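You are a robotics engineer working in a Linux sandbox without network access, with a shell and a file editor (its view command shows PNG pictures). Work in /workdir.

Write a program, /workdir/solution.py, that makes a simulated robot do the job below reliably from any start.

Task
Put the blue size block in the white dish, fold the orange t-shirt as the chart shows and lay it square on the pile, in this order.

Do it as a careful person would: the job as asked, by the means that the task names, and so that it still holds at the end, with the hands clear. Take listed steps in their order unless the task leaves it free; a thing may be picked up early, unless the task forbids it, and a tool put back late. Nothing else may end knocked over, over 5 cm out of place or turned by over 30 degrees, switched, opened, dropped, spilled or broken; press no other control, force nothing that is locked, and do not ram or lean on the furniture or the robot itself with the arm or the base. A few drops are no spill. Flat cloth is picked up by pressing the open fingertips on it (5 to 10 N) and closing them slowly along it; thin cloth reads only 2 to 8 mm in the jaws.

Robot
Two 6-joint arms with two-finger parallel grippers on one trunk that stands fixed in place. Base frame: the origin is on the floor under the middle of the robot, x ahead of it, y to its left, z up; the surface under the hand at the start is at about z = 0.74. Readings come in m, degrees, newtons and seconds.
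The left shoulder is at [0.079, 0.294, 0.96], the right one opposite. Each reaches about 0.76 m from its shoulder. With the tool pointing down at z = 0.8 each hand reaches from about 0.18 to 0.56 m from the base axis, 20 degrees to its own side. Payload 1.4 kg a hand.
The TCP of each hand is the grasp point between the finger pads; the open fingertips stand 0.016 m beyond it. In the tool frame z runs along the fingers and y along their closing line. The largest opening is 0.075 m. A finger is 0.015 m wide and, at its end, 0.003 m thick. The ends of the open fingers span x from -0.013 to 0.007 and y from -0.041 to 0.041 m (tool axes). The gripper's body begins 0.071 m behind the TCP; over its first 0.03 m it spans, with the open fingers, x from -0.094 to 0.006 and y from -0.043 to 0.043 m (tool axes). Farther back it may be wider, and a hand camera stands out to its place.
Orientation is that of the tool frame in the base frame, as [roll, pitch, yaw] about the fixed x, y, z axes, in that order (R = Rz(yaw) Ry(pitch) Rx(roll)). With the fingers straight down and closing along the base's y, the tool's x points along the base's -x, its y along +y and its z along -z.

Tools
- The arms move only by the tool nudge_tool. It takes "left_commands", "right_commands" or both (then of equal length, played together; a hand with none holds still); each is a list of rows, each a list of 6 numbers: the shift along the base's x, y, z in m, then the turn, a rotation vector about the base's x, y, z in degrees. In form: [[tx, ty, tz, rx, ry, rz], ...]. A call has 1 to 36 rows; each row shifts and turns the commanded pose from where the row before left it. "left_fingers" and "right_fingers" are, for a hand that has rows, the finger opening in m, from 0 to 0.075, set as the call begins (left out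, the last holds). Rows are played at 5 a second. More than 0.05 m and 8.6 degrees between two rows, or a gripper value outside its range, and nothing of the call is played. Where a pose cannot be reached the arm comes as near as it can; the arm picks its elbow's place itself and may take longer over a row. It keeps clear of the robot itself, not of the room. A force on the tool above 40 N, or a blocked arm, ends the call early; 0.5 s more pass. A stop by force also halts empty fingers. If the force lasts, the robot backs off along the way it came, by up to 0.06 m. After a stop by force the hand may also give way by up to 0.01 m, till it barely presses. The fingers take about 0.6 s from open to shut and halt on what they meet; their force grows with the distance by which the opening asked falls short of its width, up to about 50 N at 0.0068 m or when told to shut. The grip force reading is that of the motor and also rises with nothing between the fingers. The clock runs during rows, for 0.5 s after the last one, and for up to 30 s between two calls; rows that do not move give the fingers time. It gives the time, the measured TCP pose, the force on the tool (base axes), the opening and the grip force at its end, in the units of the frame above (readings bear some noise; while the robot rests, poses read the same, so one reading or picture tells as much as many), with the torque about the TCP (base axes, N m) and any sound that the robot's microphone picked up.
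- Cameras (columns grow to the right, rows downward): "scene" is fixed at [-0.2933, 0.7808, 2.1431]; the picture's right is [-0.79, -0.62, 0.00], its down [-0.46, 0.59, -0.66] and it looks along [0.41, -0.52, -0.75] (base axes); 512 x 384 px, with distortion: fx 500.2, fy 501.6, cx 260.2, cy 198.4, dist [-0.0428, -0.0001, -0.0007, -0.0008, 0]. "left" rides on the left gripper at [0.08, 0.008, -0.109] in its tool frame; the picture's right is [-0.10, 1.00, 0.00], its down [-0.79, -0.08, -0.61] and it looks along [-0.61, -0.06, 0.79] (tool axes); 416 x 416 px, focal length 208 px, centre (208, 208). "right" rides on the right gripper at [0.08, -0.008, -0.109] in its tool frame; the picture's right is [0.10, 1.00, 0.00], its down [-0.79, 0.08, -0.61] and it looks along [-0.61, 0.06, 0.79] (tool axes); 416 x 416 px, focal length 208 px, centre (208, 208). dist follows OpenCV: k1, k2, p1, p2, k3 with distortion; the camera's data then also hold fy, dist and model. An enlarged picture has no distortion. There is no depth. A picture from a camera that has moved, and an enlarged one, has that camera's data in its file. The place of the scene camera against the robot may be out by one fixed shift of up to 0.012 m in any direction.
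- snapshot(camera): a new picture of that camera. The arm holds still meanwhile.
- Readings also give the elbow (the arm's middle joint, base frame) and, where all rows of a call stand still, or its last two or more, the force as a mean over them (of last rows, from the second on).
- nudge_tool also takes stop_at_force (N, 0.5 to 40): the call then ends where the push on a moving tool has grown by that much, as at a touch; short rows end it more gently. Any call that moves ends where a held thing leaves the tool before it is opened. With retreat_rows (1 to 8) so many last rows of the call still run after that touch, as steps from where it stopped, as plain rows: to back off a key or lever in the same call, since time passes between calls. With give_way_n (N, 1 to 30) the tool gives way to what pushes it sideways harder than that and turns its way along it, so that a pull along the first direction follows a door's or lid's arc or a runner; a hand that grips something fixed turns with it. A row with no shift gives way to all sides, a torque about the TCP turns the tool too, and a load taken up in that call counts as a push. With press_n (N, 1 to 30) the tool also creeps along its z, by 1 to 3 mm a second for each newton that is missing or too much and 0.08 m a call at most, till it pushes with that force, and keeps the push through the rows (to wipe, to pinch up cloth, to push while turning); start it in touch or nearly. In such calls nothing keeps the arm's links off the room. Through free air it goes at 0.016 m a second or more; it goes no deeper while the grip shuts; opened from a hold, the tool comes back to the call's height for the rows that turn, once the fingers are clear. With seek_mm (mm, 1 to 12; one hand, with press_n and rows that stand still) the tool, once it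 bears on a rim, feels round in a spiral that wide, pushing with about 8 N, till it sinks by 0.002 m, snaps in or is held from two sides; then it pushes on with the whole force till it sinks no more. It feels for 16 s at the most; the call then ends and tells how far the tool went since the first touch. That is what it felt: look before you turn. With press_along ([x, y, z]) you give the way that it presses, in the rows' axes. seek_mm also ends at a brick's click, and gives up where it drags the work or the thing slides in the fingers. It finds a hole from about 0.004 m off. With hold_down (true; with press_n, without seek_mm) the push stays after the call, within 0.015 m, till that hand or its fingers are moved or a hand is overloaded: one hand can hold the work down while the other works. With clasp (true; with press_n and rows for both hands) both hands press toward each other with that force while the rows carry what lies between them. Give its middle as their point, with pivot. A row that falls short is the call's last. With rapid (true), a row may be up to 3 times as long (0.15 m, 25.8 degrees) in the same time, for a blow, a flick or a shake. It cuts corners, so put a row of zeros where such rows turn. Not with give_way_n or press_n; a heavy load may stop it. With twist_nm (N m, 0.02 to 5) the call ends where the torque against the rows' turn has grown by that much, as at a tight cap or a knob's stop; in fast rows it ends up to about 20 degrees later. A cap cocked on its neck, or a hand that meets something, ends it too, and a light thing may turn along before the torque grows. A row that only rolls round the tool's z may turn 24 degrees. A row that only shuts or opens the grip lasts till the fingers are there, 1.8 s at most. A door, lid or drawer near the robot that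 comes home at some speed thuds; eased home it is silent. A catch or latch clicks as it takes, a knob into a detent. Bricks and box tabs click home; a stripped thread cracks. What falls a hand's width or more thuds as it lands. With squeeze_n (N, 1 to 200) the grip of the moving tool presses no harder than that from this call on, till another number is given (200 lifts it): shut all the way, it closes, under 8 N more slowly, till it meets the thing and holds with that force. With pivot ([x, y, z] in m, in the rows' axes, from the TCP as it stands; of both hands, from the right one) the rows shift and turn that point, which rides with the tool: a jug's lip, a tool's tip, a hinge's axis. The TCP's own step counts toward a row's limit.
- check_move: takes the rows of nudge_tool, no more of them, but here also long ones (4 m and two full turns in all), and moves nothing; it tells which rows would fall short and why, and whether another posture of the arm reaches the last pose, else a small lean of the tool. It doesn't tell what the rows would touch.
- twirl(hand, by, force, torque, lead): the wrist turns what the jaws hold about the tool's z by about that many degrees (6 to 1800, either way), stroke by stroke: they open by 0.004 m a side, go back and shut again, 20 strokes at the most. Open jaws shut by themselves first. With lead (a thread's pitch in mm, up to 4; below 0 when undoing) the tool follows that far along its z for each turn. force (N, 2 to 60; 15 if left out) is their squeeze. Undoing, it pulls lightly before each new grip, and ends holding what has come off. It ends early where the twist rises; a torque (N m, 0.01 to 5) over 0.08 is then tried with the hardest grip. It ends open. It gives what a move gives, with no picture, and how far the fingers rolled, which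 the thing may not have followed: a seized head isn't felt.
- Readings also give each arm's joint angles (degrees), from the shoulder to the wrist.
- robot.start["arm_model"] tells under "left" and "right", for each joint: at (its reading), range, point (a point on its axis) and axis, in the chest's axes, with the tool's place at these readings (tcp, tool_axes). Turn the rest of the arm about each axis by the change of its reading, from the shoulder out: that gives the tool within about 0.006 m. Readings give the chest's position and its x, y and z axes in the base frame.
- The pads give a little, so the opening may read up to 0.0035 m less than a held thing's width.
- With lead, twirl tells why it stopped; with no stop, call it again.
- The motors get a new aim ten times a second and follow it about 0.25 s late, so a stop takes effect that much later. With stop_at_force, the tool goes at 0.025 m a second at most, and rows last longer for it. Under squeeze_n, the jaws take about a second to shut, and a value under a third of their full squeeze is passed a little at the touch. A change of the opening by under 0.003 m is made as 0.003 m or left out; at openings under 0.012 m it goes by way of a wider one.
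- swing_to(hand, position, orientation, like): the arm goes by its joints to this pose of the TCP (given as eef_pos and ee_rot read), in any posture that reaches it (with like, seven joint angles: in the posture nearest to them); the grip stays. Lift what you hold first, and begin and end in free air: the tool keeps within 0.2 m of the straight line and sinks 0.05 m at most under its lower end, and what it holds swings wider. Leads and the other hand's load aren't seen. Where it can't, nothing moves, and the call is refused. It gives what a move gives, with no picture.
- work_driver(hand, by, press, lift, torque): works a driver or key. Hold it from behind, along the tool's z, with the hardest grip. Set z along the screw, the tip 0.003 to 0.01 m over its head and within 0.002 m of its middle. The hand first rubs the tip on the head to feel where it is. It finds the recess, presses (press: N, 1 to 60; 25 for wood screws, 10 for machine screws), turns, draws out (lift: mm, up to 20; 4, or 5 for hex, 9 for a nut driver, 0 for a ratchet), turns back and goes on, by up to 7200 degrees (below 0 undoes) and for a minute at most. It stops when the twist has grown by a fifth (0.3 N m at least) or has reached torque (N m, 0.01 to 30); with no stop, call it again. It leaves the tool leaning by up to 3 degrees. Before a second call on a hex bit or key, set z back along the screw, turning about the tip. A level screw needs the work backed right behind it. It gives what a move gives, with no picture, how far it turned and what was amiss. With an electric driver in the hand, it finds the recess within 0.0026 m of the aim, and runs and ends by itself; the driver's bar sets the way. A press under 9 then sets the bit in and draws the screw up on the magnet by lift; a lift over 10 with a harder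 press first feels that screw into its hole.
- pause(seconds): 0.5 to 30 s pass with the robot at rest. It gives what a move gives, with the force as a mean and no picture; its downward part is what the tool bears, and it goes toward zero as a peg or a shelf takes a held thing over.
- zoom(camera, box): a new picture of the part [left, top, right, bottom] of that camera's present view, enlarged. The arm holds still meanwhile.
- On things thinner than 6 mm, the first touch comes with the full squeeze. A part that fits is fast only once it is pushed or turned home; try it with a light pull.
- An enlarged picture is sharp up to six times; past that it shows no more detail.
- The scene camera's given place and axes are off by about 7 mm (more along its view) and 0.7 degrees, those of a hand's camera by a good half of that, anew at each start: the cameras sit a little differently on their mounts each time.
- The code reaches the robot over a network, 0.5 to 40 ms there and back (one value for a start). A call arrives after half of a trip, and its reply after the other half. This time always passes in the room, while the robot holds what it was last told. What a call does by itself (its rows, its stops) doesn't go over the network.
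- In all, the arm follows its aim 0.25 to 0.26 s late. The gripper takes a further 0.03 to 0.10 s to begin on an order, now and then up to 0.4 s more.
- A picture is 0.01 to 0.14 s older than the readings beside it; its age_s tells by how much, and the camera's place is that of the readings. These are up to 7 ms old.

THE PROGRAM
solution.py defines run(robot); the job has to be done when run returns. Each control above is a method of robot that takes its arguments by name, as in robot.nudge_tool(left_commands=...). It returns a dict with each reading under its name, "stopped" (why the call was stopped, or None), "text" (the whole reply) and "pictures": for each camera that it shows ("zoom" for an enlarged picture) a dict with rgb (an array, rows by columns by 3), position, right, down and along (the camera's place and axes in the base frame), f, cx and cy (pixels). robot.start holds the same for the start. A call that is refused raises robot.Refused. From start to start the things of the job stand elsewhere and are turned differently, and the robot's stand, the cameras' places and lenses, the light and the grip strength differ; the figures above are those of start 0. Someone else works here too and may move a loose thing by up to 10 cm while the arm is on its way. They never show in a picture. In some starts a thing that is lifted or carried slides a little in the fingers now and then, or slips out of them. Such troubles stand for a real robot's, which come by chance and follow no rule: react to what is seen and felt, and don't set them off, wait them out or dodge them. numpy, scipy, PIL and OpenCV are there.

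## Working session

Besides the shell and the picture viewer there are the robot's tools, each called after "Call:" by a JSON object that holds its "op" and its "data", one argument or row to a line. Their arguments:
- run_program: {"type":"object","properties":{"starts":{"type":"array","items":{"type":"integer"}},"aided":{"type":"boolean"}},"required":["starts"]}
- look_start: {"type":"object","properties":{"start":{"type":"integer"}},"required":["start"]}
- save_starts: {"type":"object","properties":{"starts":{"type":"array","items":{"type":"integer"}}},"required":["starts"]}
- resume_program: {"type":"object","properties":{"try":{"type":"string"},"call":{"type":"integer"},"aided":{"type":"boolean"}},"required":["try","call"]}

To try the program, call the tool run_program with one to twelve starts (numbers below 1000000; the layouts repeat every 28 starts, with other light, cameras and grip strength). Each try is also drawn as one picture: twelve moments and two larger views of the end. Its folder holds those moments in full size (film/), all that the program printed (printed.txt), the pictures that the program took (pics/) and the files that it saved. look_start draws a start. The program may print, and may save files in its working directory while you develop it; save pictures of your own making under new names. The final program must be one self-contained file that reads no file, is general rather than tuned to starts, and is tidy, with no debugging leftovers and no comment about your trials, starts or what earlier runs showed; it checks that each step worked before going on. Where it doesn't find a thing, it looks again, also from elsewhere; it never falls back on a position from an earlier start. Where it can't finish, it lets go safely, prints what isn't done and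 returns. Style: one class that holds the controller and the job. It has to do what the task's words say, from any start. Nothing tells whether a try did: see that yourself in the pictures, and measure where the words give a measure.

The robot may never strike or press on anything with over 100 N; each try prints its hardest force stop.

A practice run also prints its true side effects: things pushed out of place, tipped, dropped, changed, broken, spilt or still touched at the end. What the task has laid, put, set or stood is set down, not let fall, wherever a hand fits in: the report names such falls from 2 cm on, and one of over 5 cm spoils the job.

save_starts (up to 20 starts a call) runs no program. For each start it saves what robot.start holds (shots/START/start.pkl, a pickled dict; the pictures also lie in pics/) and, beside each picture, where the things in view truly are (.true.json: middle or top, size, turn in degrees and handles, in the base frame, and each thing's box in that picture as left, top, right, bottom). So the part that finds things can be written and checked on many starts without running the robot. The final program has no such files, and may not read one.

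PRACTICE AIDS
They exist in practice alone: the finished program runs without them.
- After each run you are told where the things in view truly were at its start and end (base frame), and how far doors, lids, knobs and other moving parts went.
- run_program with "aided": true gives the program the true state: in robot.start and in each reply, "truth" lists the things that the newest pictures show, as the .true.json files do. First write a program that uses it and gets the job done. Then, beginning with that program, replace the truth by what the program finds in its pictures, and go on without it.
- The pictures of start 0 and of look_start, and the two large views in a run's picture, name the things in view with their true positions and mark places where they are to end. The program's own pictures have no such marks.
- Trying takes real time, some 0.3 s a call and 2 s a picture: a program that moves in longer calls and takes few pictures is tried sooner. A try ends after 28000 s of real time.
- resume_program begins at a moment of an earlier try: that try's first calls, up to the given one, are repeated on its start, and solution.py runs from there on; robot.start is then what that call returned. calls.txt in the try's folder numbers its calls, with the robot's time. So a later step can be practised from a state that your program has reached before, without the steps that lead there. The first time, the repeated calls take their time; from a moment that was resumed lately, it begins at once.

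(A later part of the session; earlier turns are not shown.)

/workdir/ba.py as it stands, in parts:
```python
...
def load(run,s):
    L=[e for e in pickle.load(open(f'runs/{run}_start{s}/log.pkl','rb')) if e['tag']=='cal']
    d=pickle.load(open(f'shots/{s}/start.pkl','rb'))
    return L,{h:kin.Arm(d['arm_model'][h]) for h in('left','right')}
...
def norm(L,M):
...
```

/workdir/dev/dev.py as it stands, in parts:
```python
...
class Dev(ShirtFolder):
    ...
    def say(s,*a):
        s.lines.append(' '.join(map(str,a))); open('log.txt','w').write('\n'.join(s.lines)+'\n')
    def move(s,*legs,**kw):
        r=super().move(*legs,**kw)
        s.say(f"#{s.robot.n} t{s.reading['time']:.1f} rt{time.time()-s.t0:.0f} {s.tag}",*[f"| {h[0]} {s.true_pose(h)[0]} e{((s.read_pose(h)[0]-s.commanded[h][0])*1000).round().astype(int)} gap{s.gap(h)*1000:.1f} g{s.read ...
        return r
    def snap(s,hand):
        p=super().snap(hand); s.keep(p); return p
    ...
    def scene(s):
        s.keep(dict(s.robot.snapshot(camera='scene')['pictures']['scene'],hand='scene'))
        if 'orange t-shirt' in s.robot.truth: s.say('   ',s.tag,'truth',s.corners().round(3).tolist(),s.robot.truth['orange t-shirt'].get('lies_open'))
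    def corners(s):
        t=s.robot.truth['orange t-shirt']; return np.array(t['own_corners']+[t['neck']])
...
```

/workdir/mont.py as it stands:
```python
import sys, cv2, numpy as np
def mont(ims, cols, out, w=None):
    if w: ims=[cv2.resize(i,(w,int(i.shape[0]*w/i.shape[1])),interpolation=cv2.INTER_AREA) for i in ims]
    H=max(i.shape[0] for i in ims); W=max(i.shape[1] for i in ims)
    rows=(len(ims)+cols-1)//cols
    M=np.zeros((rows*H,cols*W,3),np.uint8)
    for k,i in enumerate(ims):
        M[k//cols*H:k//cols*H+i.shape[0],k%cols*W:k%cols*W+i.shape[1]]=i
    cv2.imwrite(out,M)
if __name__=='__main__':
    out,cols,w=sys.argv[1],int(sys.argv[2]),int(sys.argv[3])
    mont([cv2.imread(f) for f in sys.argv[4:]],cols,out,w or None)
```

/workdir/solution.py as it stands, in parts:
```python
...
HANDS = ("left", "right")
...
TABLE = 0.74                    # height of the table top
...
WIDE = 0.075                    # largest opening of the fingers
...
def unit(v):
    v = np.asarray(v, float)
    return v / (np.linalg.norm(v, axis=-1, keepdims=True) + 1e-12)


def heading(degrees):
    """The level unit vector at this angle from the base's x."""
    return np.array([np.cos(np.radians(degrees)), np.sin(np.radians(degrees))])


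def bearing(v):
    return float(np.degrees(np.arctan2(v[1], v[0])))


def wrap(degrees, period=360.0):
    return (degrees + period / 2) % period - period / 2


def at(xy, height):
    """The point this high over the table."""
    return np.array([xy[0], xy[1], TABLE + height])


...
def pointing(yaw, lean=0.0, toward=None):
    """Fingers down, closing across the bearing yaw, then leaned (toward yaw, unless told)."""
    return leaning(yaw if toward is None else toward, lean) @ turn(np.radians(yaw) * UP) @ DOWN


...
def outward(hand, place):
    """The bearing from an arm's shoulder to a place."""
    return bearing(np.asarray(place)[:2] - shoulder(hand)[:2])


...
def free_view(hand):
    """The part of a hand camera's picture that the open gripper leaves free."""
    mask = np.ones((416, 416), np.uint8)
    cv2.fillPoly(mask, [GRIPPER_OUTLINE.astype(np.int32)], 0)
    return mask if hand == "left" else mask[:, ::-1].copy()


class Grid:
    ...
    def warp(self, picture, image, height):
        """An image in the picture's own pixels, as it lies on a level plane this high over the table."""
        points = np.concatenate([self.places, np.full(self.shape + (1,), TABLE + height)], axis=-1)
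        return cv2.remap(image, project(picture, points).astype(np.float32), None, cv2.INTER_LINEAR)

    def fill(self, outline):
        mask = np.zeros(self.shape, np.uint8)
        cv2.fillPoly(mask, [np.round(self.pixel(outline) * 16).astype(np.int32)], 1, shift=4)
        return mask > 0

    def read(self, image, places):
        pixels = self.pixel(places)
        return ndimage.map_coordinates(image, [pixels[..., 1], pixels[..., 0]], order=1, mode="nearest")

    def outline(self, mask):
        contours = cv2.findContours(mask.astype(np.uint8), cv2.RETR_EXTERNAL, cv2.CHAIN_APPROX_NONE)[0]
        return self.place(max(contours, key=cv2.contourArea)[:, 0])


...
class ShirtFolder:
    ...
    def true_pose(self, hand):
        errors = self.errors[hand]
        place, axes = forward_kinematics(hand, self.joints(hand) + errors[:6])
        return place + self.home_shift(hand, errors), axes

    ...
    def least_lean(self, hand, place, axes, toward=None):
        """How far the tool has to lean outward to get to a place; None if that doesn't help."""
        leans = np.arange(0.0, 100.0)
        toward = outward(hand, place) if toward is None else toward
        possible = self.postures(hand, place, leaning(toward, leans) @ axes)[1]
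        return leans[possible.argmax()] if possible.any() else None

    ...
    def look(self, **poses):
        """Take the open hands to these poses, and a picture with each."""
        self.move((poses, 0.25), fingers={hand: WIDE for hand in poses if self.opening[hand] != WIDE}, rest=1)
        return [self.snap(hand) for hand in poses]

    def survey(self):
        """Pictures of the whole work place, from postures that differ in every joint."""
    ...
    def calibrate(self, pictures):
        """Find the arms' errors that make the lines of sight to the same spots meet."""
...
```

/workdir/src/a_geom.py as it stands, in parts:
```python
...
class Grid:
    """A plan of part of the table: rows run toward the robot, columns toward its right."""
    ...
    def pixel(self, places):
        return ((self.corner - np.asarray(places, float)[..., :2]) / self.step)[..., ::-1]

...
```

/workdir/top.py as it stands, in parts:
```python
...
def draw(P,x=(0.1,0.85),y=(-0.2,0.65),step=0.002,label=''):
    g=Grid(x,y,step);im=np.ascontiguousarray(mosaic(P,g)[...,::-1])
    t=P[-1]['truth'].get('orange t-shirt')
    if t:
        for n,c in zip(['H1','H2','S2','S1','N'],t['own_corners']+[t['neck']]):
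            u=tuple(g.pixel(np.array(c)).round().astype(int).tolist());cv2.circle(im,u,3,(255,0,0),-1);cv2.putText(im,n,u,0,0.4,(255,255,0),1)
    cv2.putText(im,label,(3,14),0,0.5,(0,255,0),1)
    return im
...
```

Call:
{"op": "run_program", "data": {
  "starts": [4]
}}

```text
start 4: the program ran to its end; ended at 3 s after 6 calls; force stops 0; side effects: none; picture: runs/007_start4/film.png
truly, at the start (base frame, m): blue size block middle [0.293, -0.258, 0.791], turned -72.0 degrees; white dish top [0.56, -0.222, 0.744], turned -91.0 degrees; orange t-shirt middle [0.365, 0.081, 0.762], its own corners (two of the hem, then the upper outer ends) [[0.321, 0.098, 0.746], [0.341, 0.097, 0.741], [0.378, 0.002, 0.741], [0.332, 0.226, 0.743]], the middle of its top edge [0.454, 0.095, 0.742], 21% lying open; folded orange t-shirt middle [0.327, -0.253, 0.771], turned -77.0 degrees; folded orange t-shirt middle [0.338, -0.24, 0.75], turned -79.0 degrees; white dish middle [0.56, -0.222, 0.751], turned -91.0 degrees; folding chart middle [0.733, -0.221, 0.873], turned -93.0 degrees
truly, at the end (base frame, m): blue size block middle [0.293, -0.258, 0.791], turned -72.0 degrees; white dish top [0.56, -0.222, 0.744], turned -91.0 degrees; orange t-shirt middle [0.365, 0.081, 0.762], its own corners (two of the hem, then the upper outer ends) [[0.321, 0.098, 0.746], [0.341, 0.097, 0.741], [0.378, 0.002, 0.741], [0.332, 0.226, 0.743]], the middle of its top edge [0.454, 0.095, 0.742], 21% lying open; folded orange t-shirt middle [0.327, -0.253, 0.771], turned -77.0 degrees; folded orange t-shirt middle [0.338, -0.24, 0.75], turned -79.0 degrees; white dish middle [0.56, -0.222, 0.751], turned -91.0 degrees; folding chart middle [0.733, -0.221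, 0.873], turned -93.0 degrees
```

```bash
cd /workdir && cat runs/007_start4/log.txt; python3 -c "
import pickle,cv2
P=pickle.load(open('runs/007_start4/pics.pkl','rb'));cv2.imwrite('v/a.png',cv2.resize(P[0]['rgb'][...,::-1],None,fx=1.6,fy=1.6))"
```

```text
{'stopped': None, 'text': "left hand would fall short: row 1 (row 1: the arm would meet the robot's body; short by 0.017 m and 0.0 degrees; no clear posture reaches the last pose from here; it does with the tool turned by [-11.0, 11.0, 0.0] degrees about the base axes)", 'left hand would fall short': "row 1 (row 1: the arm would meet the robot's body; short by 0.017 m and 0.0 degrees; no clear posture reaches the last pose from here; it does with the tool turned by [-11.0, 11.0, 0.0] degrees about the base axes)"}
{'stopped': None, 'text': 'every row is in reach', 'every row is in reach': ''}
{'stopped': None, 'text': 'left hand would fall short: row 1 (row 1: the arm would meet the other arm; short by 0.054 m and 0.0 degrees; another posture of the arm reaches the last pose)\nright hand would fall short: row 1 (row 1: the arm would meet the other arm; short by 0.054 m and 0.0 degrees; another posture of the arm reaches the last pose)', 'left hand would fall short': 'row 1 (row 1: the arm would meet the other arm; short by 0.054 m and 0.0 degrees; another posture of the arm reaches the last pose)', 'right hand would fall short': 'row 1 (row 1: the arm would meet the other arm; short by 0.054 m and 0.0 degrees; another posture of the arm reaches the last pose)'}
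#4 t2.1 rt3  | l [0.351 0.066 0.95 ] e[0 0 0] gap74.9 g0 | r [ 0.358 -0.099  0.949] e[0 0 0] gap74.9 g0 stopped in row 8 (left hand): the arm was blocked (arm near the other arm); the commanded pose is now the measured one
{'stopped': 'stopped in row 8 (left hand): the arm was blocked (arm near the other arm); the commanded pose is now the measured one', 'text': "time: 2.1\nleft_eef_pos: [0.3508, 0.0658, 0.9507]\nleft_ee_rot: [179.8, 0.1, -179.8]\nleft_wrist_force: [2.3, -0.9, 1.2]\nleft_wrist_torque: [0.02, 0.0, 0.01]\nleft_finger_gap: 0.0749\nleft_grip_force: 0.0\nleft_joint angles: [35.1, 31.2, 0.0, 71.4, 77.5, 90.2, 35.2]\nleft_elbow: [0.188, 0.21, 1.186]\nright_eef_pos: [0.3582, -0.0996, 0.9498]\nright_ee_rot: [179.6, -0.6, -179.9]\nright_wrist_force: [1.3, 0.3, 0.2]\nright_wrist_torque: [0.0, -0.03, -0.02]\nright_finger_gap: 0.0749\nright_grip_force: 0.1\nright_joint angles: [30.1, 28.4, 0.0, 76.0, 75.9, 89.3, 30.0]\nright_elbow: [0.1859, -0.227, 1.1921]\nleft joints allow a turn about the tool's z of: [160.0, -80.0]\nright joints allow a turn about the tool's z of: [90.0, -20.0]\nchest position: [0.0001, -0.0001, 0.96]\nchest axes: [[1.0, 0.0, 0.0], [0.0, 1.0, 0.0], [0.0, 0.0, 1.0]]\nstops so far: 1\nstopped in row 8 (left hand): the arm was blocked (arm near the other arm); the commanded pose is now the measured one", 'time': 2.1, 'left_eef_pos': [0.3508, 0.0658, 0.9507], 'left_ee_rot': [179.8, 0.1, -179.8], 'left_wrist_force': [2.3, -0.9, 1.2], 'left_wrist_torque': [0.02, 0.0, 0.01], 'left_finger_gap': 0.0749, 'left_grip_force': 0.0, 'left_joint angles': [35.1, 31.2, 0.0, 71.4, 77.5, 90.2, 35.2], 'left_elbow': [0.188, 0.21, 1.186], 'right_eef_pos': [0.3582, -0.0996, 0.9498], 'right_ee_rot': [179.6, -0.6, -179.9], 'right_wrist_force': [1.3, 0.3, 0.2], 'right_wrist_torque':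 [0.0, -0.03, -0.02], 'right_finger_gap': 0.0749, 'right_grip_force': 0.1, 'right_joint angles': [30.1, 28.4, 0.0, 76.0, 75.9, 89.3, 30.0], 'right_elbow': [0.1859, -0.227, 1.1921], "left joints allow a turn about the tool's z of": [160.0, -80.0], "right joints allow a turn about the tool's z of": [90.0, -20.0], 'chest position': [0.0001, -0.0001, 0.96], 'chest axes': [[1.0, 0.0, 0.0], [0.0, 1.0, 0.0], [0.0, 0.0, 1.0]], 'stops so far': 1, 'stopped in row 8 (left hand)': 'the arm was blocked (arm near the other arm); the commanded pose is now the measured one'}
time: 3.3
left_eef_pos: [0.3489, 0.1252, 0.9507]
left_ee_rot: [179.5, -0.2, -179.9]
left_wrist_force: [3.8, -3.0, 1.8]
left_wrist_torque: [0.02, 0.05, 0.02]
left_finger_gap: 0.0749
left_grip_force: 0.0
left_joint angles: [27.8, 23.6, 0.0, 82.6, 74.1, 90.3, 28.0]
left_elbow: [0.1709, 0.241, 1.202]
right_eef_pos: [0.3576, -0.1593, 0.9506]
right_ee_rot: [179.7, -0.7, -180.0]
right_wrist_force: [-3.3, -0.8, -1.7]
right_wrist_torque: [0.03, -0.03, -0.08]
right_finger_gap: 0.0749
right_grip_force: 0.0
right_joint angles: [22.2, 22.2, 0.0, 84.7, 73.6, 89.5, 22.1]
right_elbow: [0.1711, -0.2551, 1.2038]
left joints allow a turn about the tool's z of: [150.0, -90.0]
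right joints allow a turn about the tool's z of: [100.0, -140.0]
chest position: [0.0001, -0.0001, 0.96]
chest axes: [[1.0, 0.0, 0.0], [0.0, 1.0, 0.0], [0.0, 0.0, 1.0]]
stops so far: 1
```

View /workdir/v/a.png

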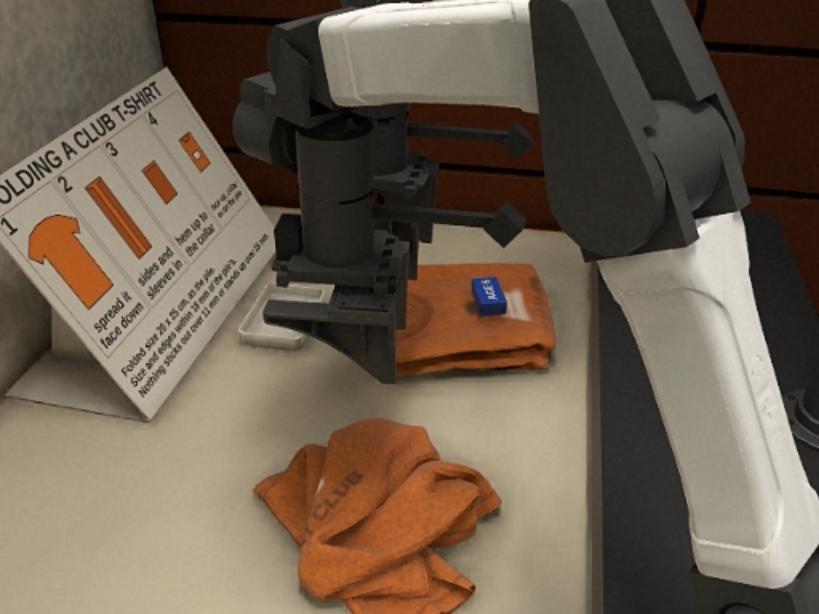

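```bash
cd /workdir && python3 top.py v/a.png 006 tip && python3 - <<'EOF'
from top import *
ims=[]
for s in (16,9):
    A=pickle.load(open(f'runs/006_start{s}/pics.pkl','rb'))
    P=[p for p in A if p['tag']=='laid' and p['hand']=='left']
    im=draw(P,x=(0.2,0.7),y=(-0.1,0.55),step=0.0008)
    g=Grid((0.2,0.7),(-0.1,0.55),0.0008)
    for x in np.arange(0.2,0.71,0.05):
        for y in np.arange(-0.1,0.56,0.05):
            u=tuple(g.pixel([x,y]).round().astype(int).tolist());cv2.circle(im,u,1,(0,0,0),-1)
    ims.append(im)
mont(ims,2,'v/b.png')
EOF
```

```text
(no output)
```

View /workdir/v/a.png

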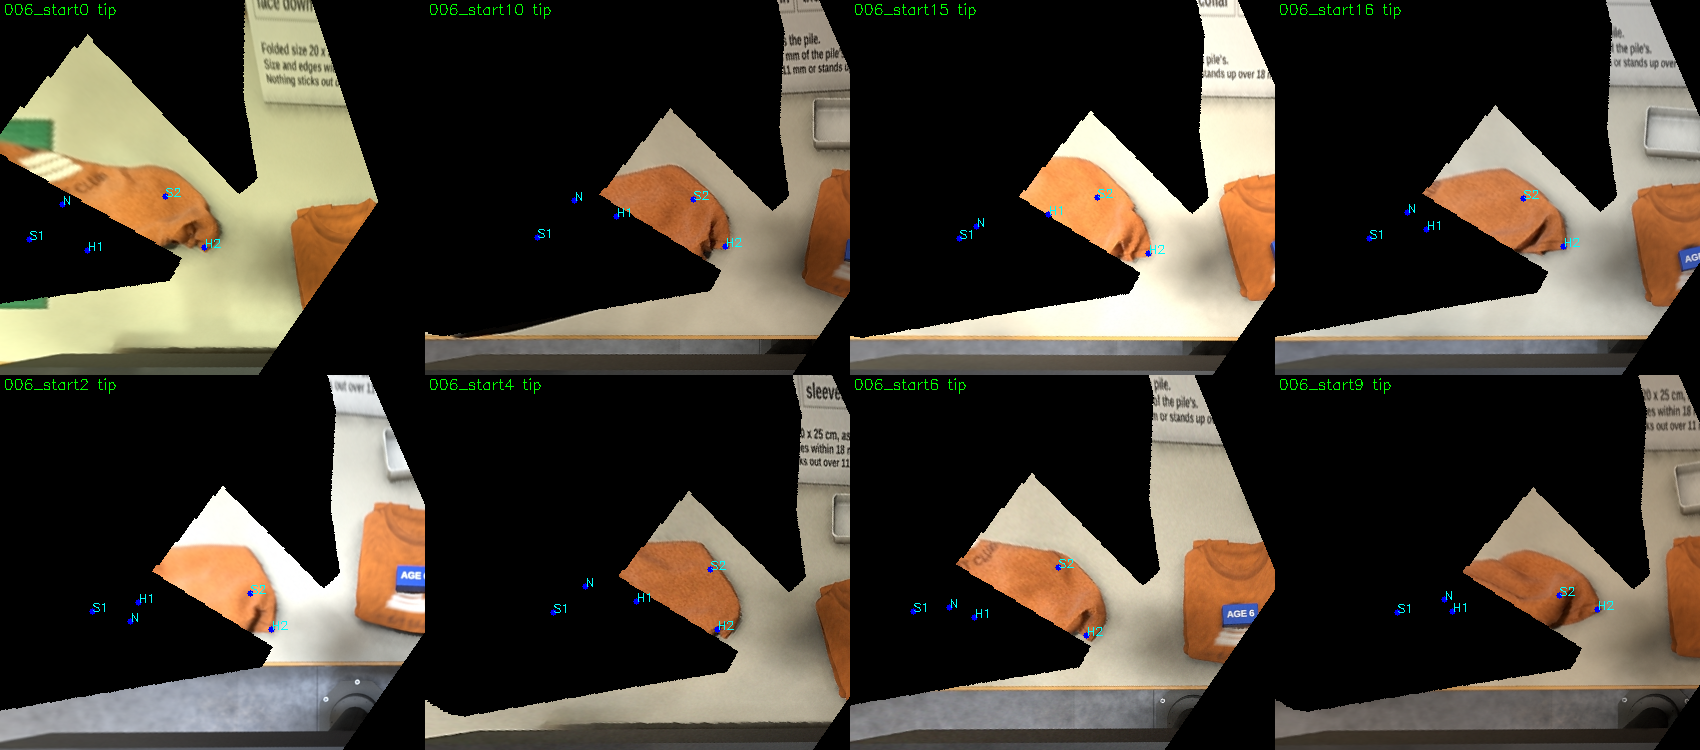

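View /workdir/v/b.png

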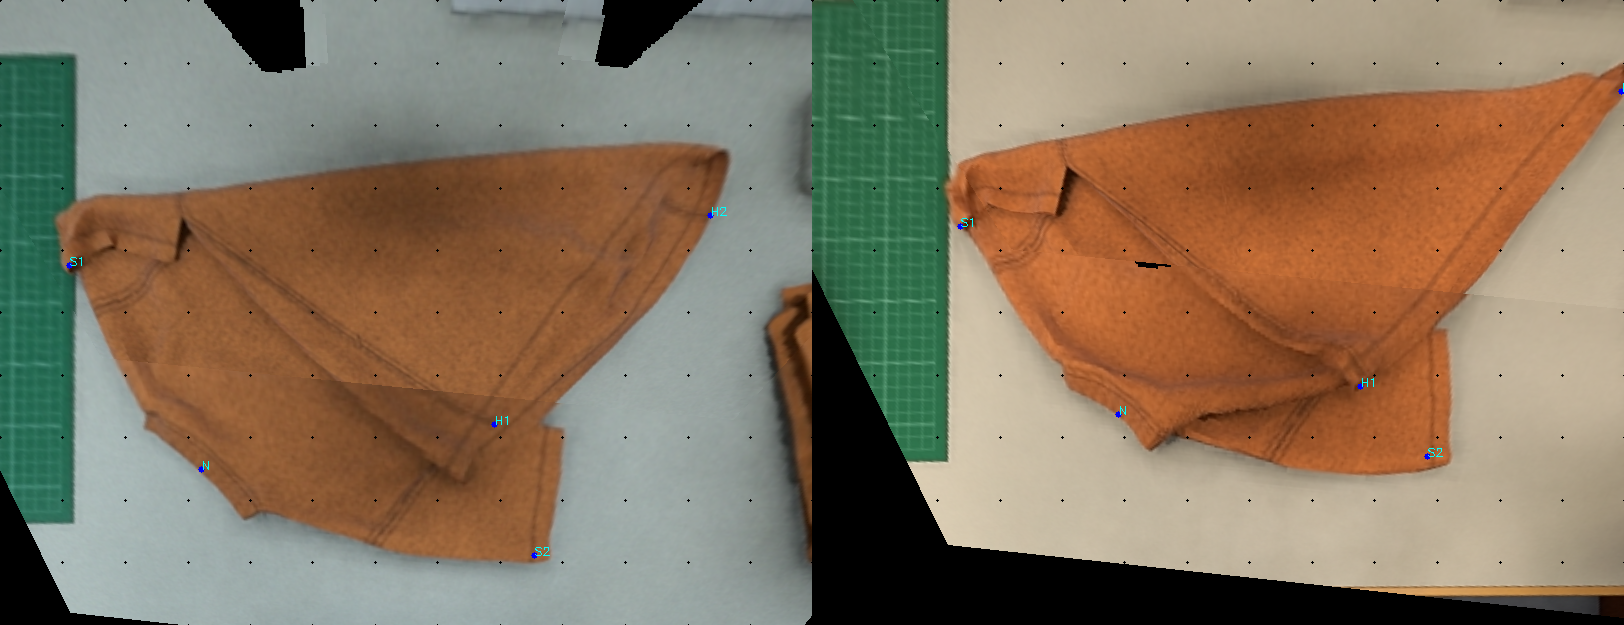

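```bash
cd /workdir && cat > src/b_see.py <<'EOF'


# ---------------------------------------------------------------- what the pictures show

def orangeness(picture):
    """For each pixel, from 0 to 1, how much of it is orange cloth."""
    rgb = cv2.GaussianBlur(picture["rgb"].astype(np.float32), (0, 0), 0.6) + 4
    grey = (free_view(picture["hand"]) > 0) & (rgb.min(2) > 0.6 * rgb.max(2)) & (rgb.max(2) > 70)
    if grey.sum() > 2000:
        rgb = rgb / np.median(rgb[grey] / rgb[grey].mean(1, keepdims=True), axis=0)
    red, green, blue = np.moveaxis(rgb, 2, 0)
    return np.clip(np.minimum((red - green) / (red + green), (red - blue) / (red + blue)) / 0.24, 0, 1).astype(np.float32)


def plan_view(pictures, grid, height, measure=orangeness):
    """A measure laid out on the grid, each cell from the pictures that see it best; NaN where none does."""
    total, weights = np.zeros(grid.shape), np.zeros(grid.shape)
    for picture in pictures:
        free = cv2.erode(free_view(picture["hand"]), np.ones((5, 5), np.uint8), borderValue=0)
        above = picture["position"][2] - TABLE - height
        distance = np.hypot(np.linalg.norm(grid.places - picture["position"][:2], axis=-1), above)
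        weight = (grid.warp(picture, free * 255, height) > 250) * (above / distance ** 3) ** 4
        total += weight * grid.warp(picture, measure(picture), height)
        weights += weight
    return np.where(weights > 0, total / np.maximum(weights, 1e-30), np.nan)


def rectangle(centre, yaw, length, width):
    along, across = heading(yaw) * length / 2, heading(yaw + 90) * width / 2
    return np.asarray(centre)[:2] + np.array([along + across, along - across, -along - across, -along + across])


def largest_patch(mask):
    labels, count = ndimage.label(mask)
    return labels == np.bincount(labels.ravel())[1:].argmax() + 1 if count else mask


EOF
python3 - <<'EOF'
import re
s=open('/workdir/dev/dev.py').read()
s=s.replace("for h in HANDS],r or '')","for h in HANDS],r or '',*[l for l in s.reading['text'].split('\\n') if not any(k in l for k in ('_eef','_ee_','_wrist','_finger_','_grip_','_joint','_elbow','chest','time:','joints allow','stops so','truth'))][:3])")
open('/workdir/dev/dev.py','w').write(s)
EOF
cat > dev/common.py <<'EOF'
class Com(Dev):
    def pinch_pose(s,hand,xy,yaw,h=0.0):
        yaw=outward(hand,xy)+wrap(yaw-outward(hand,xy),180)
        lean=s.least_lean(hand,at(xy,0.008+h),pointing(yaw),yaw)
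        if lean is None or lean>42: s.say('too far',hand,xy,lean); lean=42
        return pointing(yaw,lean)
    def pinch(s,op=0.04,depth=0.007,base=0.0,R=None,**g):
        R=R or {h:s.pinch_pose(h,*v,base) for h,v in g.items()}
        def lv(z): return {h:(at(g[h][0],z+base),R[h]) for h in g}
        s.move((lv(0.08),0.25),(lv(0.036),0.15),(lv(0.017-depth),0.03),fingers={h:op for h in g})
        def adj(h):
            p=s.true_pose(h)[0];return (np.r_[s.aim[h][0][:2],max(p[2]-depth,s.aim[h][0][2])],R[h])
        s.move(({h:adj(h) for h in g},0.05),fingers={h:0 for h in g},rest=2)
    def mask(s,P,h=0.004):
        g=Grid((0.1,0.85),(-0.3,0.7),0.002);m=plan_view(P,g,h)>0.5
        t=s.robot.truth['pile'];m&=~g.fill(rectangle(t['centre'],t['yaw'],0.26,0.29))
        m&=g.places[...,0]<s.edge+0.5
        return g,largest_patch(ndimage.binary_opening(m,np.ones((5,5))))
    def view(s,x,y,park=True):
        P=s.look(left=(at((x+0.08,y),0.36),pointing(0,45)),**({'right':(at((0.25,-0.25),0.26),pointing(30))} if park else {}))[:1]
        s.scene();return P
    def setup(s):
        s.tag='survey';P=s.survey();s.say('cal',s.calibrate(P))
        s.say('ERR',{h:s.errors[h].round(5).tolist() for h in HANDS})
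        s.layout()
    def layout(s):
        T=s.robot.truth;pc=np.array(T['pile']['centre']);s.edge=float(np.round((pc[0]-0.19-0.02)/0.05)*0.05+0.02)
        s.ye=rectangle(pc,T['pile']['yaw'],0.215,0.244)[:,1].max();s.say('edge',s.edge,'ye',s.ye)
    def diagonal(s):
        T=s.robot.truth;edge,ye=s.edge,s.ye
        C=s.corners();c=np.array(T['orange t-shirt']['centre'])
        s.tag='S1';u=unit((c-C[3])[:2])
        s.move(({'right':(at((0.25,-0.28),0.26),pointing(30))},0.25))
        s.pinch(left=(C[3,:2]+0.022*u+0.012*np.array([u[1],-u[0]]),bearing(u)),op=0.035)
        x0=max(0.38,edge+0.14);y0=max(ye-0.05,-0.08);R=pointing(0)
        s.tag='hang'
        def L(dy,h,v=0.25): return ({'left':(at((x0,y0+dy),h),R)},v)
        s.move(({'left':(at(s.aim['left'][0],0.15),R)},0.25),L(0.1,0.55),L(0,0.61),rest=2)
        s.tag='tip'
        s.move(L(0.10,0.53),L(0.22,0.48),L(0.36,0.38),({**L(0.56,0.2)[0],'right':(at((x0-0.02,y0+0.10),0.22),pointing(60,30))},0.25),rest=1)
        P=[s.snap('right')];s.scene()
        g,m=s.mask(P);o=g.outline(m);pl=s.true_pose('left')[0][:2];d=np.linalg.norm(o-pl,axis=1);tip=o[d>d.max()-0.005].mean(0)
        near=g.places[m&(np.linalg.norm(g.places-tip,axis=-1)<0.06)];u=unit(near.mean(0)-tip)
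        s.say('tip',tip,bearing(u));s.pinch(right=(tip+0.022*u,outward('right',tip)),op=0.035)
        s.tag='stretch'
        def both(p,az,w,h): return {'right':(at(p,h),pointing(50)),'left':(at(np.array(p)+w*heading(az),h),pointing(az-70))}
        xs=max(edge-0.01,0.22);p0=np.array([max(xs-0.03,0.22),ye+0.19]);p1=np.array([xs+0.11,ye+0.04])
        s.move((both((0.33,ye+0.1),88,0.42,0.28),0.25),(both((0.28,ye+0.12),88,0.53,0.38),0.2))
        w=np.linalg.norm(s.true_pose('left')[0]-s.true_pose('right')[0])-0.005;s.say('w',w)
        s.scene()
        s.tag='lay'
        s.move((both(p0,88,w,0.35),0.2),rest=1)
        s.move(*[(both(p0+f*(p1-p0),88-40*f,w,h),0.25) for f,h in ((0.2,0.30),(0.5,0.22),(0.8,0.11),(1,0.04))])
        s.move((both(p1,48,w,0.16),0.25),fingers={'left':WIDE,'right':WIDE},wait=2)
        s.p1=p1;s.xs=xs
EOF
cat > dev/e6.py <<'EOF'
class Exp(Com):
    def go(s):
        s.setup();s.diagonal()
        var={0.22:0,0.17:1,0.27:2,0.12:3}[round(s.edge,2)];s.say('var',var)
        s.tag='laid';s.view(s.xs+0.2,s.ye+0.28)
        C=s.corners();a=unit((C[3]-C[1])[:2]);n=np.array([a[1],-a[0]])
        H=C[0,:2];hem=unit(C[1,:2]-H);side=heading(bearing(hem)+90)
        s.tag='H1'
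        op,depth,p,yaw=[(0.02,0.002,H+0.012*hem+0.012*side,bearing(n)),(0.04,0.007,H+0.015*hem+0.015*side,bearing(n)),
                  (0.03,0.003,H+0.02*hem,bearing(hem)),(0.03,0.003,H+0.015*hem+0.012*side,bearing(n))][var]
        s.pinch(left=(p,yaw),op=op,depth=depth,base=0.003)
        R=s.aim['left'][1];d=(s.p1-p)@n;q=p+2*d*n;s.say('from',p,'to',q)
        s.tag='lift';s.move(({'left':(at(p+0.03*n,0.09),R),'right':(at(p+[0.03,-0.2],0.16),pointing(80,50))},0.15),rest=1);s.snap('right');s.scene()
        s.tag='over';s.move(({'right':(at((0.25,-0.25),0.26),pointing(30)),'left':(at(p+d*n,0.85*d),R)},0.2),({'left':(at(p+1.7*d*n,0.5*d),R)},0.2),({'left':(at(q,0.035),R)},0.2))
        s.move(({'left':(at(q,0.16),R)},0.25),fingers={'left':WIDE},wait=2)
        s.tag='flat';s.view(s.xs+0.24,s.ye+0.28)
EOF
cat > mk.sh <<'EOF'
#!/bin/sh
# mk.sh [experiment]
cd /workdir
if [ -n "$1" ]; then cat src/[a-y]*.py dev/dev.py dev/common.py dev/$1.py > solution.py; else cat src/*.py > solution.py; fi
python3 -m py_compile solution.py
EOF
./mk.sh e6; cat fake.py; python3 fake.py 6; tail -30 log.txt | cut -c1-200
```

```text
"""dry run of solution.py against a kinematic dummy"""
import pickle,sys,numpy as np,json,os
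from scipy.spatial.transform import Rotation as Rot
sys.path.insert(0,'/workdir');import solution as S
class F:
    class Refused(Exception): pass
    def __init__(s,st):
        s.start=pickle.load(open(f'/workdir/shots/{st}/start.pkl','rb'));s.t=0
        s.start['truth']=[t for c in('scene','left','right') for t in json.load(open(f'/workdir/shots/{st}/pics/000_{c}.true.json'))['things']]
        s.r=dict(s.start);s.P={h:(np.array(s.r[h+'_eef_pos']),Rot.from_euler('xyz',s.r[h+'_ee_rot'],degrees=True)) for h in S.HANDS}
    def nudge_tool(s,**k):
        s.r=dict(s.r)
        for h in S.HANDS:
            p,R=s.P[h];rows=k.get(h+'_commands',[]);assert len(rows)<=36
            for r in rows:
                m=3 if k.get('rapid') else 1
                assert np.linalg.norm(r[:3])<=0.05*m and np.linalg.norm(r[3:])<=8.6*m,r
                p=p+r[:3];R=Rot.from_rotvec(r[3:],degrees=True)*R
            s.P[h]=p,R;s.r[h+'_eef_pos']=p.tolist();s.r[h+'_ee_rot']=R.as_euler('xyz',degrees=True).tolist()
            q=np.degrees(S.inverse_kinematics(h,p,R.as_matrix())[0]);s.r[h+'_joint angles']=[q[0],q[1],0,*q[2:]]
            if h+'_fingers' in k: s.r[h+'_finger_gap']=max(k[h+'_fingers'],0.003)
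            n=len(rows) or locals().get('n',0)
        s.t+=n*.2+.5;s.r['time']=s.t;return s.r
    def snapshot(s,camera): return s.r
if __name__=='__main__':
    os.chdir('/tmp');S.ShirtFolder.calibrate=lambda s,p:True
    S.run(F(int(sys.argv[1])));print(open('/tmp/log.txt').read())
#1 t1.3 rt0 survey | l [0.25 0.2  1.02] e[0 0 0] gap75.0 g0 | r [ 0.25 -0.2   1.02] e[0 0 0] gap75.0 g0 
#4 t2.8 rt0 survey | l [0.27 0.35 1.1 ] e[0 0 0] gap75.0 g0 | r [ 0.25 -0.28  1.1 ] e[0 0 0] gap75.0 g0 
#7 t4.5 rt0 survey | l [0.42 0.28 1.01] e[0 0 0] gap75.0 g0 | r [ 0.42 -0.25  1.  ] e[0 0 0] gap75.0 g0 
#10 t6.6 rt0 survey | l [0.38 0.38 1.  ] e[0 0 0] gap75.0 g0 | r [ 0.4  -0.15  0.96] e[0 0 0] gap75.0 g0 
#13 t9.5 rt0 survey | l [0.3  0.12 1.02] e[0 0 0] gap75.0 g0 | r [ 0.33 -0.3   0.98] e[0 0 0] gap75.0 g0 
#16 t12.0 rt0 survey | l [0.36 0.1  0.98] e[0 0 0] gap75.0 g0 | r [ 0.25 -0.22  0.94] e[0 0 0] gap75.0 g0 
#19 t13.9 rt0 survey | l [0.48 0.3  0.94] e[0 0 0] gap75.0 g0 | r [ 0.33 -0.08  1.  ] e[0 0 0] gap75.0 g0 
#22 t15.8 rt0 survey | l [0.3  0.45 1.02] e[0 0 0] gap75.0 g0 | r [ 0.28 -0.02  1.04] e[0 0 0] gap75.0 g0 
cal True
ERR {'left': [0.0, 0.0, 0.0, 0.0, 0.0, 0.0, 0.0, 0.0, 0.0, 0.0, 0.0, 0.0], 'right': [0.0, 0.0, 0.0, 0.0, 0.0, 0.0, 0.0, 0.0, 0.0, 0.0, 0.0, 0.0]}
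edge 0.22 ye -0.009307747497742089
#25 t17.5 rt0 S1 | l [0.3  0.45 1.02] e[0 0 0] gap75.0 g0 | r [ 0.25 -0.28  1.  ] e[0 0 0] gap75.0 g0 
#26 t20.8 rt0 S1 | l [0.404 0.292 0.75 ] e[0 0 0] gap35.0 g0 | r [ 0.25 -0.28  1.  ] e[0 0 0] gap75.0 g0 
#27 t21.9 rt0 S1 | l [0.404 0.292 0.75 ] e[0 0 0] gap3.0 g0 | r [ 0.25 -0.28  1.  ] e[0 0 0] gap75.0 g0 
#28 t27.6 rt0 hang | l [ 0.38  -0.059  1.35 ] e[0 0 0] gap3.0 g0 | r [ 0.25 -0.28  1.  ] e[0 0 0] gap75.0 g0 
#29 t32.1 rt0 tip | l [0.38  0.501 0.94 ] e[0 0 0] gap3.0 g0 | r [0.36  0.041 0.96 ] e[0 0 0] gap75.0 g0 
    tip truth [[0.43, 0.191, 0.746], [0.449, 0.196, 0.741], [0.511, 0.116, 0.741], [0.404, 0.317, 0.743], [0.558, 0.226, 0.742]] 0.21
tip [0.409 0.121] 70.42429714208252
#32 t34.8 rt0 tip | l [0.38  0.501 0.94 ] e[0 0 0] gap3.0 g0 | r [0.416 0.142 0.75 ] e[0 0 0] gap35.0 g0 
#33 t35.9 rt1 tip | l [0.38  0.501 0.94 ] e[0 0 0] gap3.0 g0 | r [0.416 0.142 0.75 ] e[0 0 0] gap3.0 g0 
#34 t38.6 rt1 stretch | l [0.298 0.64  1.12 ] e[0 0 0] gap3.0 g0 | r [0.28  0.111 1.12 ] e[0 0 0] gap3.0 g0 
w 0.5249962575282962
    stretch truth [[0.43, 0.191, 0.746], [0.449, 0.196, 0.741], [0.511, 0.116, 0.741], [0.404, 0.317, 0.743], [0.558, 0.226, 0.742]] 0.21
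#36 t39.9 rt1 lay | l [0.238 0.705 1.09 ] e[0 0 0] gap3.0 g0 | r [0.22  0.181 1.09 ] e[0 0 0] gap3.0 g0 
#37 t43.2 rt1 lay | l [0.681 0.421 0.78 ] e[0 0 0] gap3.0 g0 | r [0.33  0.031 0.78 ] e[0 0 0] gap3.0 g0 
#38 t44.7 rt1 lay | l [0.681 0.421 0.9  ] e[0 0 0] gap75.0 g0 | r [0.33  0.031 0.9  ] e[0 0 0] gap75.0 g0 
var 0
#39 t46.8 rt1 laid | l [0.5   0.271 1.1  ] e[0 0 0] gap75.0 g0 | r [ 0.25 -0.25  1.  ] e[0 0 0] gap75.0 g0 
    laid truth [[0.43, 0.191, 0.746], [0.449, 0.196, 0.741], [0.511, 0.116, 0.741], [0.404, 0.317, 0.743], [0.558, 0.226, 0.742]] 0.21
#43 t49.7 rt1 H1 | l [0.439 0.206 0.758] e[0 0 0] gap20.0 g0 | r [ 0.25 -0.25  1.  ] e[0 0 0] gap75.0 g0 
#44 t50.8 rt1 H1 | l [0.439 0.206 0.758] e[0 0 0] gap3.0 g0 | r [ 0.25 -0.25  1.  ] e[0 0 0] gap75.0 g0 
from [0.439 0.206] to [0.134 0.092]
#45 t53.9 rt1 lift | l [0.467 0.216 0.83 ] e[0 0 0] gap3.0 g0 | r [0.469 0.006 0.9  ] e[0 0 0] gap75.0 g0 
    lift truth [[0.43, 0.191, 0.746], [0.449, 0.196, 0.741], [0.511, 0.116, 0.741], [0.404, 0.317, 0.743], [0.558, 0.226, 0.742]] 0.21
#48 t57.8 rt1 over | l [0.133 0.092 0.775] e[0 0 0] gap3.0 g0 | r [ 0.25 -0.25  1.  ] e[0 0 0] gap75.0 g0 
#49 t59.3 rt1 over | l [0.133 0.092 0.9  ] e[0 0 0] gap75.0 g0 | r [ 0.25 -0.25  1.  ] e[0 0 0] gap75.0 g0 
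#50 t62.0 rt1 flat | l [0.54  0.271 1.1  ] e[0 0 0] gap75.0 g0 | r [ 0.25 -0.25  1.  ] e[0 0 0] gap75.0 g0 
    flat truth [[0.43, 0.191, 0.746], [0.449, 0.196, 0.741], [0.511, 0.116, 0.741], [0.404, 0.317, 0.743], [0.558, 0.226, 0.742]] 0.21
tail: cannot open 'log.txt' for reading: No such file or directory
```

```bash
cd /workdir && python3 - <<'EOF'
s=open('/workdir/dev/common.py').read()
a=s.index("    def view(");b=s.index("    def setup(")
s=s[:a]+'''    def view(s,x,y,park=True,h=0.45):
        P=s.look(left=(at((x+0.11,y),h),pointing(0,48)),**({'right':(at((0.25,-0.25),0.26),pointing(30))} if park else {}))[:1]
        P+=s.look(left=(at((x+0.13,y),h+0.03),pointing(0,78)))
        s.scene();return P
'''+s[b:]
open('/workdir/dev/common.py','w').write(s)
EOF
./mk.sh e6; python3 fake.py 2 | tail -12 | cut -c1-150
```

```text
    laid truth [[0.545, 0.216, 0.746], [0.565, 0.216, 0.741], [0.603, 0.121, 0.741], [0.555, 0.345, 0.743], [0.678, 0.215, 0.742]] 0.21
#45 t54.0 rt1 H1 | l [0.565 0.216 0.757] e[0 0 0] gap30.0 g0 | r [ 0.25 -0.25  1.  ] e[0 0 0] gap75.0 g0 
#46 t55.1 rt1 H1 | l [0.565 0.216 0.757] e[0 0 0] gap3.0 g0 | r [ 0.25 -0.25  1.  ] e[0 0 0] gap75.0 g0 
from [0.565 0.216] to [0.142 0.183]
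#47 t59.0 rt1 lift | l [0.595 0.218 0.83 ] e[0 0 0] gap3.0 g0 | r [0.595 0.016 0.9  ] e[0 0 0] gap75.0 g0 
    lift truth [[0.545, 0.216, 0.746], [0.565, 0.216, 0.741], [0.603, 0.121, 0.741], [0.555, 0.345, 0.743], [0.678, 0.215, 0.742]] 0.21
#50 t63.9 rt1 over | l [0.142 0.183 0.775] e[0 0 0] gap3.0 g0 | r [ 0.25 -0.25  1.  ] e[0 0 0] gap75.0 g0 
#51 t65.4 rt1 over | l [0.142 0.183 0.9  ] e[0 0 0] gap75.0 g0 | r [ 0.25 -0.25  1.  ] e[0 0 0] gap75.0 g0 
#52 t68.9 rt1 flat | l [0.61  0.226 1.19 ] e[0 0 0] gap75.0 g0 | r [ 0.25 -0.25  1.  ] e[0 0 0] gap75.0 g0 
#55 t70.4 rt1 flat | l [0.63  0.226 1.22 ] e[0 0 0] gap75.0 g0 | r [ 0.25 -0.25  1.  ] e[0 0 0] gap75.0 g0 
    flat truth [[0.545, 0.216, 0.746], [0.565, 0.216, 0.741], [0.603, 0.121, 0.741], [0.555, 0.345, 0.743], [0.678, 0.215, 0.742]] 0.21
```

Call:
{"op": "run_program", "data": {
  "starts": [6,16,2,0],
  "aided": true
}}

```text
start 6: the program ran to its end; ended at 91 s after 57 calls; force stops 0; side effects: none; picture: runs/008_start6/film.png
truly, at the start (base frame, m): blue size block middle [0.356, -0.117, 0.791], turned -87.0 degrees; white dish top [0.623, -0.213, 0.744], turned -68.0 degrees; orange t-shirt middle [0.477, 0.188, 0.762], its own corners (two of the hem, then the upper outer ends) [[0.43, 0.191, 0.746], [0.449, 0.196, 0.741], [0.511, 0.116, 0.741], [0.404, 0.317, 0.743]], the middle of its top edge [0.558, 0.226, 0.742], 21% lying open; folded orange t-shirt middle [0.39, -0.121, 0.771], turned -92.0 degrees; folded orange t-shirt middle [0.399, -0.12, 0.75], turned -95.0 degrees
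truly, at the end (base frame, m): blue size block middle [0.356, -0.117, 0.791], turned -87.0 degrees; white dish top [0.623, -0.213, 0.744], turned -68.0 degrees; orange t-shirt middle [0.446, 0.279, 0.747], its own corners (two of the hem, then the upper outer ends) [[0.326, 0.342, 0.746], [0.32, 0.016, 0.744], [0.243, 0.287, 0.741], [0.649, 0.41, 0.756]], the middle of its top edge [0.454, 0.458, 0.742], 58% lying open; folded orange t-shirt middle [0.39, -0.121, 0.771], turned -92.0 degrees; folded orange t-shirt middle [0.399, -0.12, 0.75], turned -95.0 degrees

start 16: the program ran to its end; ended at 87 s after 57 calls; force stops 0; side effects: none; picture: runs/008_start16/film.png
truly, at the start (base frame, m): blue size block middle [0.326, -0.186, 0.791], turned -78.0 degrees; white dish top [0.584, -0.154, 0.744], turned -94.0 degrees; orange t-shirt middle [0.436, 0.191, 0.762], its own corners (two of the hem, then the upper outer ends) [[0.39, 0.204, 0.746], [0.41, 0.205, 0.741], [0.455, 0.113, 0.741], [0.391, 0.332, 0.744]], the middle of its top edge [0.523, 0.212, 0.742], 21% lying open; folded orange t-shirt middle [0.361, -0.184, 0.771], turned -82.0 degrees; folded orange t-shirt middle [0.373, -0.174, 0.75], turned -85.0 degrees; white dish middle [0.584, -0.154, 0.751], turned -94.0 degrees
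truly, at the end (base frame, m): blue size block middle [0.326, -0.186, 0.791], turned -78.0 degrees; white dish top [0.584, -0.154, 0.744], turned -94.0 degrees; orange t-shirt middle [0.573, 0.094, 0.755], its own corners (two of the hem, then the upper outer ends) [[0.605, 0.003, 0.775], [0.372, -0.072, 0.769], [0.518, 0.06, 0.786], [0.678, 0.304, 0.781]], the middle of its top edge [0.57, 0.137, 0.759], 40% lying open; folded orange t-shirt middle [0.361, -0.184, 0.771], turned -82.0 degrees; white dish middle [0.584, -0.154, 0.751], turned -94.0 degrees

start 2: the program ran to its end; ended at 89 s after 57 calls; force stops 0; side effects: none; picture: runs/008_start2/film.png
truly, at the start (base frame, m): blue size block middle [0.42, -0.168, 0.791], turned -93.0 degrees; white dish top [0.694, -0.183, 0.744], turned -83.0 degrees; orange t-shirt middle [0.589, 0.2, 0.762], its own corners (two of the hem, then the upper outer ends) [[0.545, 0.216, 0.746], [0.565, 0.216, 0.741], [0.603, 0.121, 0.741], [0.555, 0.345, 0.743]], the middle of its top edge [0.678, 0.215, 0.742], 21% lying open; folded orange t-shirt middle [0.454, -0.176, 0.771], turned -97.0 degrees; folded orange t-shirt middle [0.463, -0.18, 0.75], turned -100.0 degrees; white dish middle [0.694, -0.183, 0.751], turned -83.0 degrees
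truly, at the end (base frame, m): blue size block middle [0.42, -0.168, 0.791], turned -93.0 degrees; white dish top [0.694, -0.183, 0.744], turned -83.0 degrees; orange t-shirt middle [0.515, 0.202, 0.744], its own corners (two of the hem, then the upper outer ends) [[0.608, -0.019, 0.755], [0.367, -0.058, 0.752], [0.26, 0.296, 0.736], [0.715, 0.362, 0.755]], the middle of its top edge [0.51, 0.42, 0.742], 89% lying open; folded orange t-shirt middle [0.454, -0.176, 0.771], turned -97.0 degrees; folded orange t-shirt middle [0.463, -0.18, 0.75], turned -100.0 degrees

start 0: the program ran to its end; ended at 84 s after 57 calls; force stops 0; side effects: none; picture: runs/008_start0/film.png
truly, at the start (base frame, m): blue size block middle [0.284, -0.052, 0.791], turned -78.0 degrees; white dish top [0.57, -0.211, 0.744], turned -86.0 degrees; orange t-shirt middle [0.4, 0.198, 0.762], its own corners (two of the hem, then the upper outer ends) [[0.355, 0.185, 0.746], [0.371, 0.196, 0.741], [0.457, 0.143, 0.741], [0.287, 0.295, 0.743]], the middle of its top edge [0.463, 0.262, 0.742], 21% lying open; folded orange t-shirt middle [0.319, -0.051, 0.771], turned -83.0 degrees; folded orange t-shirt middle [0.331, -0.041, 0.75], turned -85.0 degrees; white dish middle [0.57, -0.211, 0.751], turned -86.0 degrees; folding chart middle [0.741, -0.091, 0.873], turned -92.0 degrees
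truly, at the end (base frame, m): blue size block middle [0.284, -0.052, 0.791], turned -78.0 degrees; white dish top [0.57, -0.211, 0.744], turned -86.0 degrees; orange t-shirt middle [0.518, 0.318, 0.746], its own corners (two of the hem, then the upper outer ends) [[0.612, 0.162, 0.771], [0.408, 0.069, 0.757], [0.256, 0.381, 0.748], [0.676, 0.481, 0.764]], the middle of its top edge [0.488, 0.531, 0.742], 82% lying open; folded orange t-shirt middle [0.319, -0.051, 0.771], turned -83.0 degrees; folded orange t-shirt middle [0.331, -0.041, 0.75], turned -85.0 degrees; white dish middle [0.57, -0.211, 0.751], turned -86.0 degrees
```

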